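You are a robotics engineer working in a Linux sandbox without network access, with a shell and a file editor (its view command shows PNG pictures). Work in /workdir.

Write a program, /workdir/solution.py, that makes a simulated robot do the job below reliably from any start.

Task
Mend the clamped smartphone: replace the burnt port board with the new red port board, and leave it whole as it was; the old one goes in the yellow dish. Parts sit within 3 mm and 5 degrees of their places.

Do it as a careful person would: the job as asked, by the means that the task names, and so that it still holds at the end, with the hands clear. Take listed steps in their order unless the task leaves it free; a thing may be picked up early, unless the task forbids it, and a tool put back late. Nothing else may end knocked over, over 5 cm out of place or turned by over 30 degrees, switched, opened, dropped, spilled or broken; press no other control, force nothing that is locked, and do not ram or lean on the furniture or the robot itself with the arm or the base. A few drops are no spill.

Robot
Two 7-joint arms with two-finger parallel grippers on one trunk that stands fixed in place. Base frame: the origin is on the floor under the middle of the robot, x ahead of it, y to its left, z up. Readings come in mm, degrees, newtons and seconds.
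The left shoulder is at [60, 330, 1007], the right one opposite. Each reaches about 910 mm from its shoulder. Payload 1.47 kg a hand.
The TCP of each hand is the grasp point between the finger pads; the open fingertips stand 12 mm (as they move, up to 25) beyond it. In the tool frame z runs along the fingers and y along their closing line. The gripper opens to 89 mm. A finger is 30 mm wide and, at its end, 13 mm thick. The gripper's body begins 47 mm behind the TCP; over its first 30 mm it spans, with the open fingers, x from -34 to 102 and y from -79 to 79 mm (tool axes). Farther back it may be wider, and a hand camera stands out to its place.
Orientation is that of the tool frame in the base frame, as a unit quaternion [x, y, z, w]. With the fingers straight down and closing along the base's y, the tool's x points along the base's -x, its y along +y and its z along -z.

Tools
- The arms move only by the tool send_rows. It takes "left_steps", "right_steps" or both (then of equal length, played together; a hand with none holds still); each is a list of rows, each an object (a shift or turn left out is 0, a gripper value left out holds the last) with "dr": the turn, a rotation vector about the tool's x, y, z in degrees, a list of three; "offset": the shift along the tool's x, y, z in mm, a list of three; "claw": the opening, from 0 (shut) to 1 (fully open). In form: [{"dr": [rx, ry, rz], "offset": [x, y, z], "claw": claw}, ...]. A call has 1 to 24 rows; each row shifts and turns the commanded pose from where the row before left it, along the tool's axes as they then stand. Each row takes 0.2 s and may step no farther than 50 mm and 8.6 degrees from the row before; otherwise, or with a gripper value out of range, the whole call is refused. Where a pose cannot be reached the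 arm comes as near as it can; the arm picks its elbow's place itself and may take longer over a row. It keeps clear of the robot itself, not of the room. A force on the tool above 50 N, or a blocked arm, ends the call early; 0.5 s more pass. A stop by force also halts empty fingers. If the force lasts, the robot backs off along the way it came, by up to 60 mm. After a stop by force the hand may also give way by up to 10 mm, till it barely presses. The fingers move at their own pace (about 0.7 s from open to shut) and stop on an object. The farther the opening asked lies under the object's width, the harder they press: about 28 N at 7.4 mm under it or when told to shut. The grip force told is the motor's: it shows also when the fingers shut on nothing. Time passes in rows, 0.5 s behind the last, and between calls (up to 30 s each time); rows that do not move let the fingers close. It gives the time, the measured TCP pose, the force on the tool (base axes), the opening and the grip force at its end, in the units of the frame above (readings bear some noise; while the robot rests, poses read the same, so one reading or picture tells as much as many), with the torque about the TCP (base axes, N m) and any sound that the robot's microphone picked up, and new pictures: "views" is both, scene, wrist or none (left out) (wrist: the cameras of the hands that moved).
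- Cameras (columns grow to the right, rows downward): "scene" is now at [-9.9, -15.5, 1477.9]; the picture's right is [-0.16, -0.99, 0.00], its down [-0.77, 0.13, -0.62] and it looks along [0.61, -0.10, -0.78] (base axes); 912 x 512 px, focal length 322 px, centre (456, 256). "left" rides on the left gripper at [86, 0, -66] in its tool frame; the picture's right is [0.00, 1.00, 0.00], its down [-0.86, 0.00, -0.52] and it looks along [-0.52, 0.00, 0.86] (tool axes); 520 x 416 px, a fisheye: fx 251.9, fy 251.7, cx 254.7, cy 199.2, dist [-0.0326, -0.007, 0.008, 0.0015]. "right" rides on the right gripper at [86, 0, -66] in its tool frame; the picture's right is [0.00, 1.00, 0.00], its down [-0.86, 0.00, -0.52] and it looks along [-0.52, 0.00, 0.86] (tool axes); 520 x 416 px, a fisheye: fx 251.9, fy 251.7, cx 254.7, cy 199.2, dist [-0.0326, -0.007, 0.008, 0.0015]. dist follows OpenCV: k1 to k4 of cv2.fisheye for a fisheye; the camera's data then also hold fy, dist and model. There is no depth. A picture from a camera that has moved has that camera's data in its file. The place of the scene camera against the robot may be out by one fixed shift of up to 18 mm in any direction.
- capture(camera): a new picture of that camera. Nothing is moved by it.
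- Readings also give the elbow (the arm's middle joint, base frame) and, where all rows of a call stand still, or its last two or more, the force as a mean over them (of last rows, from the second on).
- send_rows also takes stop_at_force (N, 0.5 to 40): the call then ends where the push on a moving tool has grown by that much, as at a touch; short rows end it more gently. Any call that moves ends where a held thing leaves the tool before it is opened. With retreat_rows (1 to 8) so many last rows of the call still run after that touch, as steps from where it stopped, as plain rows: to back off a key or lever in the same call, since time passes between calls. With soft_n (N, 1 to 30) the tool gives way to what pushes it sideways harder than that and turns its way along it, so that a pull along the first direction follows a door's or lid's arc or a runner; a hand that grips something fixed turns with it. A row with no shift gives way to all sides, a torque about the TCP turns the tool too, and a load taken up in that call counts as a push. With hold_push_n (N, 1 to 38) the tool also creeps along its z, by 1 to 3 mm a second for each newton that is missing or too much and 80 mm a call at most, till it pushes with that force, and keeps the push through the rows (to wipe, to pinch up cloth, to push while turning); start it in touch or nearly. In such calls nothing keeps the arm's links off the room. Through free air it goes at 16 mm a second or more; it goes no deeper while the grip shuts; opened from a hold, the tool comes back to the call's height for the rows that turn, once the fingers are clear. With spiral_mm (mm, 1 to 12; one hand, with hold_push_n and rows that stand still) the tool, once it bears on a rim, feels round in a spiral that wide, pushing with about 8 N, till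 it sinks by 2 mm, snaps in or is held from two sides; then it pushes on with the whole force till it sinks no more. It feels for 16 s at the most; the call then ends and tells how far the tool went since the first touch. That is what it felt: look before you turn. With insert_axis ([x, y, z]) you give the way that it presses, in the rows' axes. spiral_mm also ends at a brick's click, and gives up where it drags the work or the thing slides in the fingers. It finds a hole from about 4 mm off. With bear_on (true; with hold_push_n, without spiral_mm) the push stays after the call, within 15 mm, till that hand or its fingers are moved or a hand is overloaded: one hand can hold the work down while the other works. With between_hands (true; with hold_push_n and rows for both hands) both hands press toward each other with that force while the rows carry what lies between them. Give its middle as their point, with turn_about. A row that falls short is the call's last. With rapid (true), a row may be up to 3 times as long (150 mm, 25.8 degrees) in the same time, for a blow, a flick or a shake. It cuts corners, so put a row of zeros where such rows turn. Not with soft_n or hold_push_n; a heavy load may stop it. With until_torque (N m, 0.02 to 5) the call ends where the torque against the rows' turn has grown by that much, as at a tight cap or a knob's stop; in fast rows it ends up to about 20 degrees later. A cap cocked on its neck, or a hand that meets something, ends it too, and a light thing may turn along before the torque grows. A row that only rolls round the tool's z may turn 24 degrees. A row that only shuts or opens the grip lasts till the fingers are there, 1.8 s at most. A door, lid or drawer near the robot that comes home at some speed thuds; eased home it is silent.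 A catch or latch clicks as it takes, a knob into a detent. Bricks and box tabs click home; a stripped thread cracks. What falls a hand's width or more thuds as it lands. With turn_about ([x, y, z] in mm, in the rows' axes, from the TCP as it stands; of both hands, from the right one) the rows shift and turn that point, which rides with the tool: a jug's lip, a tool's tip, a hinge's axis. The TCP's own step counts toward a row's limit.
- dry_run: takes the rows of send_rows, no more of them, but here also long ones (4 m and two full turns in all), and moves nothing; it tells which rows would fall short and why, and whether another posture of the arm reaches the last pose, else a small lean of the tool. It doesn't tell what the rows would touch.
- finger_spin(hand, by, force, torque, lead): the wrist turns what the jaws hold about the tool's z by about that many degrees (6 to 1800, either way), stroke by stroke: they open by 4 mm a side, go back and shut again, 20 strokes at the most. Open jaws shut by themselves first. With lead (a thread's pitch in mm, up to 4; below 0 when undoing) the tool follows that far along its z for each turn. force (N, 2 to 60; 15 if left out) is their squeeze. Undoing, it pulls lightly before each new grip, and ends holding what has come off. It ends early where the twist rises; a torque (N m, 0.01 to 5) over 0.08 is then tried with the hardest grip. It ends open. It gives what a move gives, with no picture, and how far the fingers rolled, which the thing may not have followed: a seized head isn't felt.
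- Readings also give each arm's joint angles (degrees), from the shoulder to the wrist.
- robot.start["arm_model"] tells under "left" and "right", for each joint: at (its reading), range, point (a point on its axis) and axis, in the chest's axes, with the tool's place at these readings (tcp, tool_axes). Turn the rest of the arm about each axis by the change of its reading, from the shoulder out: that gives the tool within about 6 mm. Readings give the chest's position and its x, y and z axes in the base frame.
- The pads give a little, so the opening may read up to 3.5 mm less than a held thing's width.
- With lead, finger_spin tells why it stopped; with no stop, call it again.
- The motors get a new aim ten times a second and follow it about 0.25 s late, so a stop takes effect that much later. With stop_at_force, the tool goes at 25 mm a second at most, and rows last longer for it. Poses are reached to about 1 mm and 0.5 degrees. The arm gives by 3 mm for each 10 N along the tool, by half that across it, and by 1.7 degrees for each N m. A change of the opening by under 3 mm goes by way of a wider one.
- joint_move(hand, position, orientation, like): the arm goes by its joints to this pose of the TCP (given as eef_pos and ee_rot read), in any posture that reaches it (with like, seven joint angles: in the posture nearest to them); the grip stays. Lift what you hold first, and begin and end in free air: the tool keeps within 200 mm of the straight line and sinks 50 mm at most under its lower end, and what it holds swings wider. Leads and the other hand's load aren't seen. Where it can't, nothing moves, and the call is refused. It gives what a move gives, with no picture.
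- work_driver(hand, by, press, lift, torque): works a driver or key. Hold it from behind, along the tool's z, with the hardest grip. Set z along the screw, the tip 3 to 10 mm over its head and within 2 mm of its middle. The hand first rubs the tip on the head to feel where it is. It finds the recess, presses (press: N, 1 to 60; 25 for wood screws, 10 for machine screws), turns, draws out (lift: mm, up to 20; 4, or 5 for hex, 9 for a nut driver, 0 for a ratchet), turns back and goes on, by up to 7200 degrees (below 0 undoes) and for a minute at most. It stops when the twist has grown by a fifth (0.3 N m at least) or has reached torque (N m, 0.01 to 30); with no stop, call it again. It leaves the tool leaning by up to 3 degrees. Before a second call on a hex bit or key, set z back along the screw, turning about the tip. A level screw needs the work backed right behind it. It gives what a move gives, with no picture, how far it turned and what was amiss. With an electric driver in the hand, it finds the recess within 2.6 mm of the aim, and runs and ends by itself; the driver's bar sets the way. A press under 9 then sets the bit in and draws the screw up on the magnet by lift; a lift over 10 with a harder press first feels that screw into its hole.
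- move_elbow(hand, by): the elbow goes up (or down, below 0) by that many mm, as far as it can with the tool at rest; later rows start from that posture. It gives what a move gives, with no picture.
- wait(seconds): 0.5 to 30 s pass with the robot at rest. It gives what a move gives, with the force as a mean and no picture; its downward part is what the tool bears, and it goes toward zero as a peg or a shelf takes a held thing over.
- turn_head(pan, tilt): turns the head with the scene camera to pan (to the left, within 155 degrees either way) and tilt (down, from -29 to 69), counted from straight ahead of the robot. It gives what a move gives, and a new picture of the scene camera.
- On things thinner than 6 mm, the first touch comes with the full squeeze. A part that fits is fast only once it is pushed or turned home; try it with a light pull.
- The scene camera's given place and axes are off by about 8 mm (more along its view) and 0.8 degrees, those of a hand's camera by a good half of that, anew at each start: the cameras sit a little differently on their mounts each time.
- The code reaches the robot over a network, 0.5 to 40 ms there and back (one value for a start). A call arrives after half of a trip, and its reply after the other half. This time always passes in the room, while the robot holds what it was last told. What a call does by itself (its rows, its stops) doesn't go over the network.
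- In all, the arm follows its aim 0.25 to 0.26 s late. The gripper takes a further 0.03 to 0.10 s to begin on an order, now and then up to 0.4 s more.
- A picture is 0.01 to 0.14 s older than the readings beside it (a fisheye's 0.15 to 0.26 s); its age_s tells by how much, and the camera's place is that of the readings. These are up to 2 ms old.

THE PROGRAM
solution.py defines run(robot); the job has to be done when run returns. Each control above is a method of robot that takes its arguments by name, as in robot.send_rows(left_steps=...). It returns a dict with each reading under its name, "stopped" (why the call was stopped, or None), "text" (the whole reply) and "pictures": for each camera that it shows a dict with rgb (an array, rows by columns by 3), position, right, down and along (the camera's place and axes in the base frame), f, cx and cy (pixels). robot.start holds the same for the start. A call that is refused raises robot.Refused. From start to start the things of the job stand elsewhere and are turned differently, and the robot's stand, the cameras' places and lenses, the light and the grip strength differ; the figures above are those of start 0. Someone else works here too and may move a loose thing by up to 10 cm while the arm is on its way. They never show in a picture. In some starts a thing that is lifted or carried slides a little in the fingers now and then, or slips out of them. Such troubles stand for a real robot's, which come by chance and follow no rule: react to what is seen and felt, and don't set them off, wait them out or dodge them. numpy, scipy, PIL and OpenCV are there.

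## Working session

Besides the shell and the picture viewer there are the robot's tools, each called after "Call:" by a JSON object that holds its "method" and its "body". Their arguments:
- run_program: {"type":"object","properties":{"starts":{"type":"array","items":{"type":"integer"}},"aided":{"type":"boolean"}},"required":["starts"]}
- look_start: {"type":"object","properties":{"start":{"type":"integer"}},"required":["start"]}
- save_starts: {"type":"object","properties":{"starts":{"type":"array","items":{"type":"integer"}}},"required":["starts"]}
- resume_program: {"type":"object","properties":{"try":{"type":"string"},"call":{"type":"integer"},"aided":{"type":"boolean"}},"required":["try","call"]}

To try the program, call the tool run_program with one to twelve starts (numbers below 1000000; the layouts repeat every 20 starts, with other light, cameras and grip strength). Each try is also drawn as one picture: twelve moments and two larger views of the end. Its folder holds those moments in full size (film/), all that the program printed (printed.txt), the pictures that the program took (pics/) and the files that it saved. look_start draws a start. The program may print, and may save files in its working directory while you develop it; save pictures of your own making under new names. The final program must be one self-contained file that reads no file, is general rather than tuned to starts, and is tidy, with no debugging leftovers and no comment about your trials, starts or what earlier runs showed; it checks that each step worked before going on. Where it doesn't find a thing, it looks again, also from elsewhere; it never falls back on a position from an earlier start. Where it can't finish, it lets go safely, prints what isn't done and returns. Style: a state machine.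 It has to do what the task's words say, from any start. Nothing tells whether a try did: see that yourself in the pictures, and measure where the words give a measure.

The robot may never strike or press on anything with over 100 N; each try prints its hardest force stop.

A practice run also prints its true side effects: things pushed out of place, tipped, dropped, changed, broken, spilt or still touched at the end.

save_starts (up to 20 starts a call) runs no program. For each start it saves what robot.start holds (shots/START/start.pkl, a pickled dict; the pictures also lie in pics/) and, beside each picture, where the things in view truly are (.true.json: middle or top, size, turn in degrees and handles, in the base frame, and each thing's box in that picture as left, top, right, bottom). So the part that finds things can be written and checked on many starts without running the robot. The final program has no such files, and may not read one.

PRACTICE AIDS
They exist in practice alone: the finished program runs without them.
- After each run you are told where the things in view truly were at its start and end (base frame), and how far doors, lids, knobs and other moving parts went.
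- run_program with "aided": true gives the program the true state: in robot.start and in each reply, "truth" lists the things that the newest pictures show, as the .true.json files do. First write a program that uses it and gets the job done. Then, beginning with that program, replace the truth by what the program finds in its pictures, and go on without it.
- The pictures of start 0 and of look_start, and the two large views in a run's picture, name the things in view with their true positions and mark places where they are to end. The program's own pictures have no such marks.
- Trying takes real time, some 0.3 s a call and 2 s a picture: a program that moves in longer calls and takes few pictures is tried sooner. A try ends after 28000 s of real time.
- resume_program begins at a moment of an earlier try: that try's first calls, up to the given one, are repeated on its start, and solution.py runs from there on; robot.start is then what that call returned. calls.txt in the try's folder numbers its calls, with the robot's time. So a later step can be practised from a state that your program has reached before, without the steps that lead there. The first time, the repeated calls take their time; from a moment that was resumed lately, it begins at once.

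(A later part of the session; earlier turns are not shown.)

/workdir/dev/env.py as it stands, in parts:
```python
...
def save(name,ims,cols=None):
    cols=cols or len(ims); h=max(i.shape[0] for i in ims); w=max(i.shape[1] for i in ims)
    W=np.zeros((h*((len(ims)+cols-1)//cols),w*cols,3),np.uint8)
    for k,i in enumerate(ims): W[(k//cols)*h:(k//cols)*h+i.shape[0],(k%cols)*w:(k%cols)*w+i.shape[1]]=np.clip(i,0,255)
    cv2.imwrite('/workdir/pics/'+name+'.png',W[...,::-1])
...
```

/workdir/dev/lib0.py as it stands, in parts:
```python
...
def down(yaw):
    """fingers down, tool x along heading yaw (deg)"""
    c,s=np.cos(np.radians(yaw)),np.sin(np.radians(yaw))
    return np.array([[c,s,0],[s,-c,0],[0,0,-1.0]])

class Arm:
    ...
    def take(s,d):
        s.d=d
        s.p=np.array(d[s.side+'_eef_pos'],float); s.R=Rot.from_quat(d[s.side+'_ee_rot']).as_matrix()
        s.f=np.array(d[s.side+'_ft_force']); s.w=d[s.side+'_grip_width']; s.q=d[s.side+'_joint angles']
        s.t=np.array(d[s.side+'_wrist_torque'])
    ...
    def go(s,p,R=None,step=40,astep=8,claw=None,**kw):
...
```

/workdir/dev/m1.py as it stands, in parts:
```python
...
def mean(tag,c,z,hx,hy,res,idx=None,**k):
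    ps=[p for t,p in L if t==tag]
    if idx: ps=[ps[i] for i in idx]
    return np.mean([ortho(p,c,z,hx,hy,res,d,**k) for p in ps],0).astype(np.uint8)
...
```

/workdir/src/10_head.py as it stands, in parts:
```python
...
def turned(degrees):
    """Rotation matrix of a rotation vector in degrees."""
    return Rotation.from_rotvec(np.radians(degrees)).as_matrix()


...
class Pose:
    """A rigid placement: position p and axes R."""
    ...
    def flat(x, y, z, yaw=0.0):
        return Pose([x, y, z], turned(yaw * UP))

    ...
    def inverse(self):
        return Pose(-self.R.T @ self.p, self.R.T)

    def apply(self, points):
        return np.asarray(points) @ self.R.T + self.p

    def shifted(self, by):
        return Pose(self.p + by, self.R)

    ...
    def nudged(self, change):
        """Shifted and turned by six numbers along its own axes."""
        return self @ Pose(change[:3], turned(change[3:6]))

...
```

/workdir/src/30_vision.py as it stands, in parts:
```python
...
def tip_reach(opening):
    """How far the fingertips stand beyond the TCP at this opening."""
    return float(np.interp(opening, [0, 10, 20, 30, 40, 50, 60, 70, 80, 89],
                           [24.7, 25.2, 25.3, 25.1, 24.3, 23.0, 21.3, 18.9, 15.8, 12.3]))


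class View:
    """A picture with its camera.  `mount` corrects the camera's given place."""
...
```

View /workdir/start0/pics/000_scene.png

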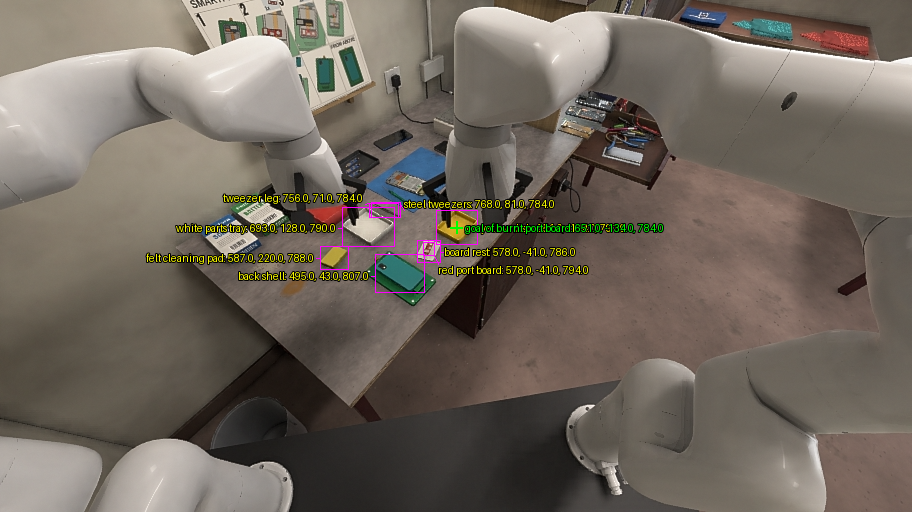

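View /workdir/start0/pics/000_left.png

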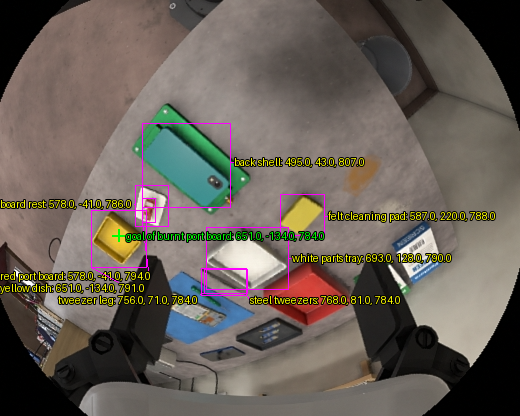

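```bash
cd /workdir; cat > dev/e10.py <<'EOF'
def run(robot):
    L=Arm(robot,'left'); Rr=Arm(robot,'right')
    Rr.go([300,-350,1100])
    c=np.array([495,43,0.])
    L.go(c+Z*900,down(225)); L.go(c+Z*860)
    print({k:v for k,v in L.d.items() if k.startswith('left')})
    log=[]
    for ax in (V,U,Z):
        for sgn,n in ((1,12),(-1,24),(1,12)):
            for i in range(n):
                L.go(L.cp+ax*0.2*sgn); log.append(np.r_[L.cp,L.p,L.q,np.degrees(Rot.from_matrix(L.cR.T@L.R).as_rotvec())])
    np.save('sweep.npy',log)
    rng=np.random.default_rng(0); log=[]
    for mode in (0,1,2):
      for k in range(8):
        L.go(c+Z*860+rng.normal(size=3)*10); L.go(c+Z*860)
        if mode:
            pts=[np.zeros(3)]
            n=16 if mode==1 else 22
            for i in range(n):
                a=4*(1-i/n)
                pts.append(a*(np.array([np.cos(i*np.pi/2),np.sin(i*np.pi/2),(-1)**i*.7]) if mode==1 else np.array([[1,1,1],[-1,-1,-1],[1,-1,-1],[-1,1,1],[-1,1,-1],[1,-1,1],[1,1,-1],[-1,-1,1]][i%8])*0.8))
            pts.append(np.zeros(3))
            L.take(robot.send_rows(left_steps=[{'offset':[float(x) for x in L.cR.T@(b-a)]} for a,b in zip(pts,pts[1:])]))
        print(mode,np.round(L.p-L.cp,1),np.round(np.degrees(Rot.from_matrix(L.cR.T@L.R).as_rotvec()),2),L.q)
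EOF
cat dev/lib0.py dev/e10.py > solution.py
```

```text
(no output)
```

Call:
{"method": "run_program", "body": {"starts": [0], "aided": true}}

```text
start 0: the program ran to its end; ended at 217 s after 211 calls; force stops 0; side effects: none; picture: runs/015_start0/film.png
truly, at the start (base frame, mm): red port board middle [578.0, -41.0, 794.0], turned -26.0 degrees; back shell middle [495.0, 43.0, 807.0], turned -45.0 degrees; yellow dish top [651.0, -134.0, 784.0], turned -45.0 degrees; felt cleaning pad middle [587.0, 220.0, 788.0]; board rest middle [578.0, -41.0, 786.0], turned -26.0 degrees; white parts tray middle [693.0, 128.0, 790.0], turned -45.0 degrees; yellow dish middle [651.0, -134.0, 791.0], turned -45.0 degrees; steel tweezers middle [768.0, 81.0, 784.0], turned 50.0 degrees; tweezer leg middle [756.0, 71.0, 784.0], turned to -0.0 degrees (shut 0.0, open 4.0)
truly, at the end (base frame, mm): red port board middle [578.0, -41.0, 794.0], turned -26.0 degrees; back shell middle [495.0, 43.0, 807.0], turned -45.0 degrees; yellow dish top [651.0, -134.0, 784.0], turned -45.0 degrees; board rest middle [578.0, -41.0, 786.0], turned -26.0 degrees; felt cleaning pad middle [587.0, 220.0, 788.0]; white parts tray middle [693.0, 128.0, 790.0], turned -45.0 degrees; yellow dish middle [651.0, -134.0, 791.0], turned -45.0 degrees; steel tweezers middle [768.0, 81.0, 784.0], turned 50.0 degrees; tweezer leg middle [756.0, 71.0, 784.0], turned to -0.0 degrees (shut 0.0, open 4.0); precision screwdriver middle [831.0, 47.0, 788.0], turned 39.0 degrees; charging board middle [845.0, -59.0, 788.0], turned -37.0 degrees; red scrap tray middle [799.0, 262.0, 800.0], turned -45.0 degrees; fitted battery middle [877.0, -16.0, 788.0], turned -37.0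 degrees; open phone middle [884.0, -7.0, 787.0], turned -37.0 degrees; rubber work mat middle [923.0, -39.0, 781.0], turned -45.0 degrees
truly, parts that move: tweezer leg turns from 0 (shut) to 4 (open) degrees: -0 at the start, -0 to -0 on the way, -0 at the end
{'left_eef_pos': [494.6, 42.4, 859.2], 'left_ee_rot': [-0.384, 0.924, 0.002, 0.001], 'left_ft_force': [0.6, 0.6, 0.0], 'left_wrist_torque': [-0.02, -0.01, 0.01], 'left_grip_width': 88.9, 'left_grasp_force': 0.0, 'left_joint angles': [84.9, 29.1, -57.1, 112.4, 29.7, 54.8, -121.8], 'left_elbow': [117.7, 169.8, 1249.3], "left joints allow a turn about the tool's z of": [60.0, -320.0]}
0 [0.3 0.3 0.2] [-0.17 -0.19 -0.03] [84.6, 28.9, -56.9, 112.5, 29.4, 54.7, -121.8]
0 [ 0.3 -0.8  0.5] [-0.17 -0.19 -0.03] [84.4, 28.7, -56.7, 112.4, 29.2, 54.6, -121.7]
0 [0.9 0.  1. ] [-0.12 -0.3  -0.03] [84.9, 29.1, -57.4, 112.3, 29.7, 54.9, -122.0]
0 [ 0.5 -0.6  0. ] [-0.17 -0.19 -0.03] [84.5, 28.9, -56.7, 112.3, 29.3, 54.8, -121.8]
0 [-0.9  1.3 -1.5] [-0.17 -0.19 -0.03] [84.6, 28.7, -56.8, 112.8, 29.3, 54.5, -121.9]
0 [-0.5  0.3 -0.4] [-0.17 -0.19 -0.03] [84.4, 28.5, -56.5, 112.7, 29.0, 54.5, -121.6]
0 [-1.   0.8  0.6] [-0.12 -0.3  -0.03] [85.2, 28.7, -57.4, 112.8, 29.3, 54.6, -121.8]
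0 [-0.5  0.3 -0.1] [-0.06 -0.15 -0.03] [84.5, 28.5, -56.6, 112.7, 29.0, 54.4, -121.6]
1 [-0.1 -0.3  0.7] [-0.17 -0.19 -0.03] [85.0, 28.9, -57.3, 112.5, 29.5, 54.8, -121.9]
1 [-0.1  0.9  0.6] [-0.17 -0.19 -0.03] [84.8, 28.7, -57.2, 112.6, 29.3, 54.7, -121.8]
1 [0.  0.3 1.2] [-0.06 -0.15 -0.03] [84.7, 28.7, -57.0, 112.5, 29.2, 54.7, -121.7]
1 [-0.3  0.   2.5] [-0.06 -0.15 -0.03] [84.8, 28.3, -57.0, 112.6, 28.8, 54.8, -121.5]
1 [-0.8  0.2  2.3] [-0.06 -0.15 -0.03] [85.3, 28.7, -57.7, 112.6, 29.4, 54.9, -121.8]
1 [0.2 0.1 2.8] [-0.06 -0.15 -0.03] [84.8, 28.5, -57.2, 112.4, 29.0, 55.0, -121.6]
1 [-0.4 -0.3  2.9] [-0.06 -0.15 -0.03] [84.8, 28.4, -57.0, 112.5, 28.8, 54.9, -121.4]
1 [-0.9  0.6  3.2] [-0.06 -0.15 -0.03] [85.3, 28.4, -57.6, 112.6, 29.1, 55.0, -121.6]
2 [-0.3  0.7  2.3] [-0.06 -0.15 -0.03] [85.2, 28.6, -57.6, 112.6, 29.3, 54.9, -121.8]
2 [-0.4  0.2  3.2] [-0.06 -0.15 -0.03] [84.9, 28.3, -57.1, 112.4, 28.8, 54.9, -121.4]
2 [-0.5  0.2  2.8] [-0.06 -0.15 -0.03] [85.1, 28.5, -57.4, 112.6, 29.1, 54.9, -121.6]
2 [-0.4  0.7  2.6] [ 0.06  0.15 -0.03] [84.5, 28.1, -56.9, 112.7, 29.1, 54.7, -121.7]
2 [-0.6 -0.3  2.3] [ 0.11  0.04 -0.03] [85.2, 28.6, -57.6, 112.6, 29.7, 54.9, -122.0]
2 [-1.3  0.1  2.5] [ 0.11  0.04 -0.03] [85.1, 28.3, -57.3, 112.8, 29.4, 54.8, -121.8]
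2 [-0.6  0.8  2.1] [ 0.06  0.15 -0.03] [85.4, 28.7, -57.9, 112.7, 30.0, 55.0, -122.3]
2 [-0.8 -0.3  2.2] [ 0.06  0.15 -0.03] [85.7, 29.0, -58.2, 112.6, 30.3, 55.1, -122.4]
```

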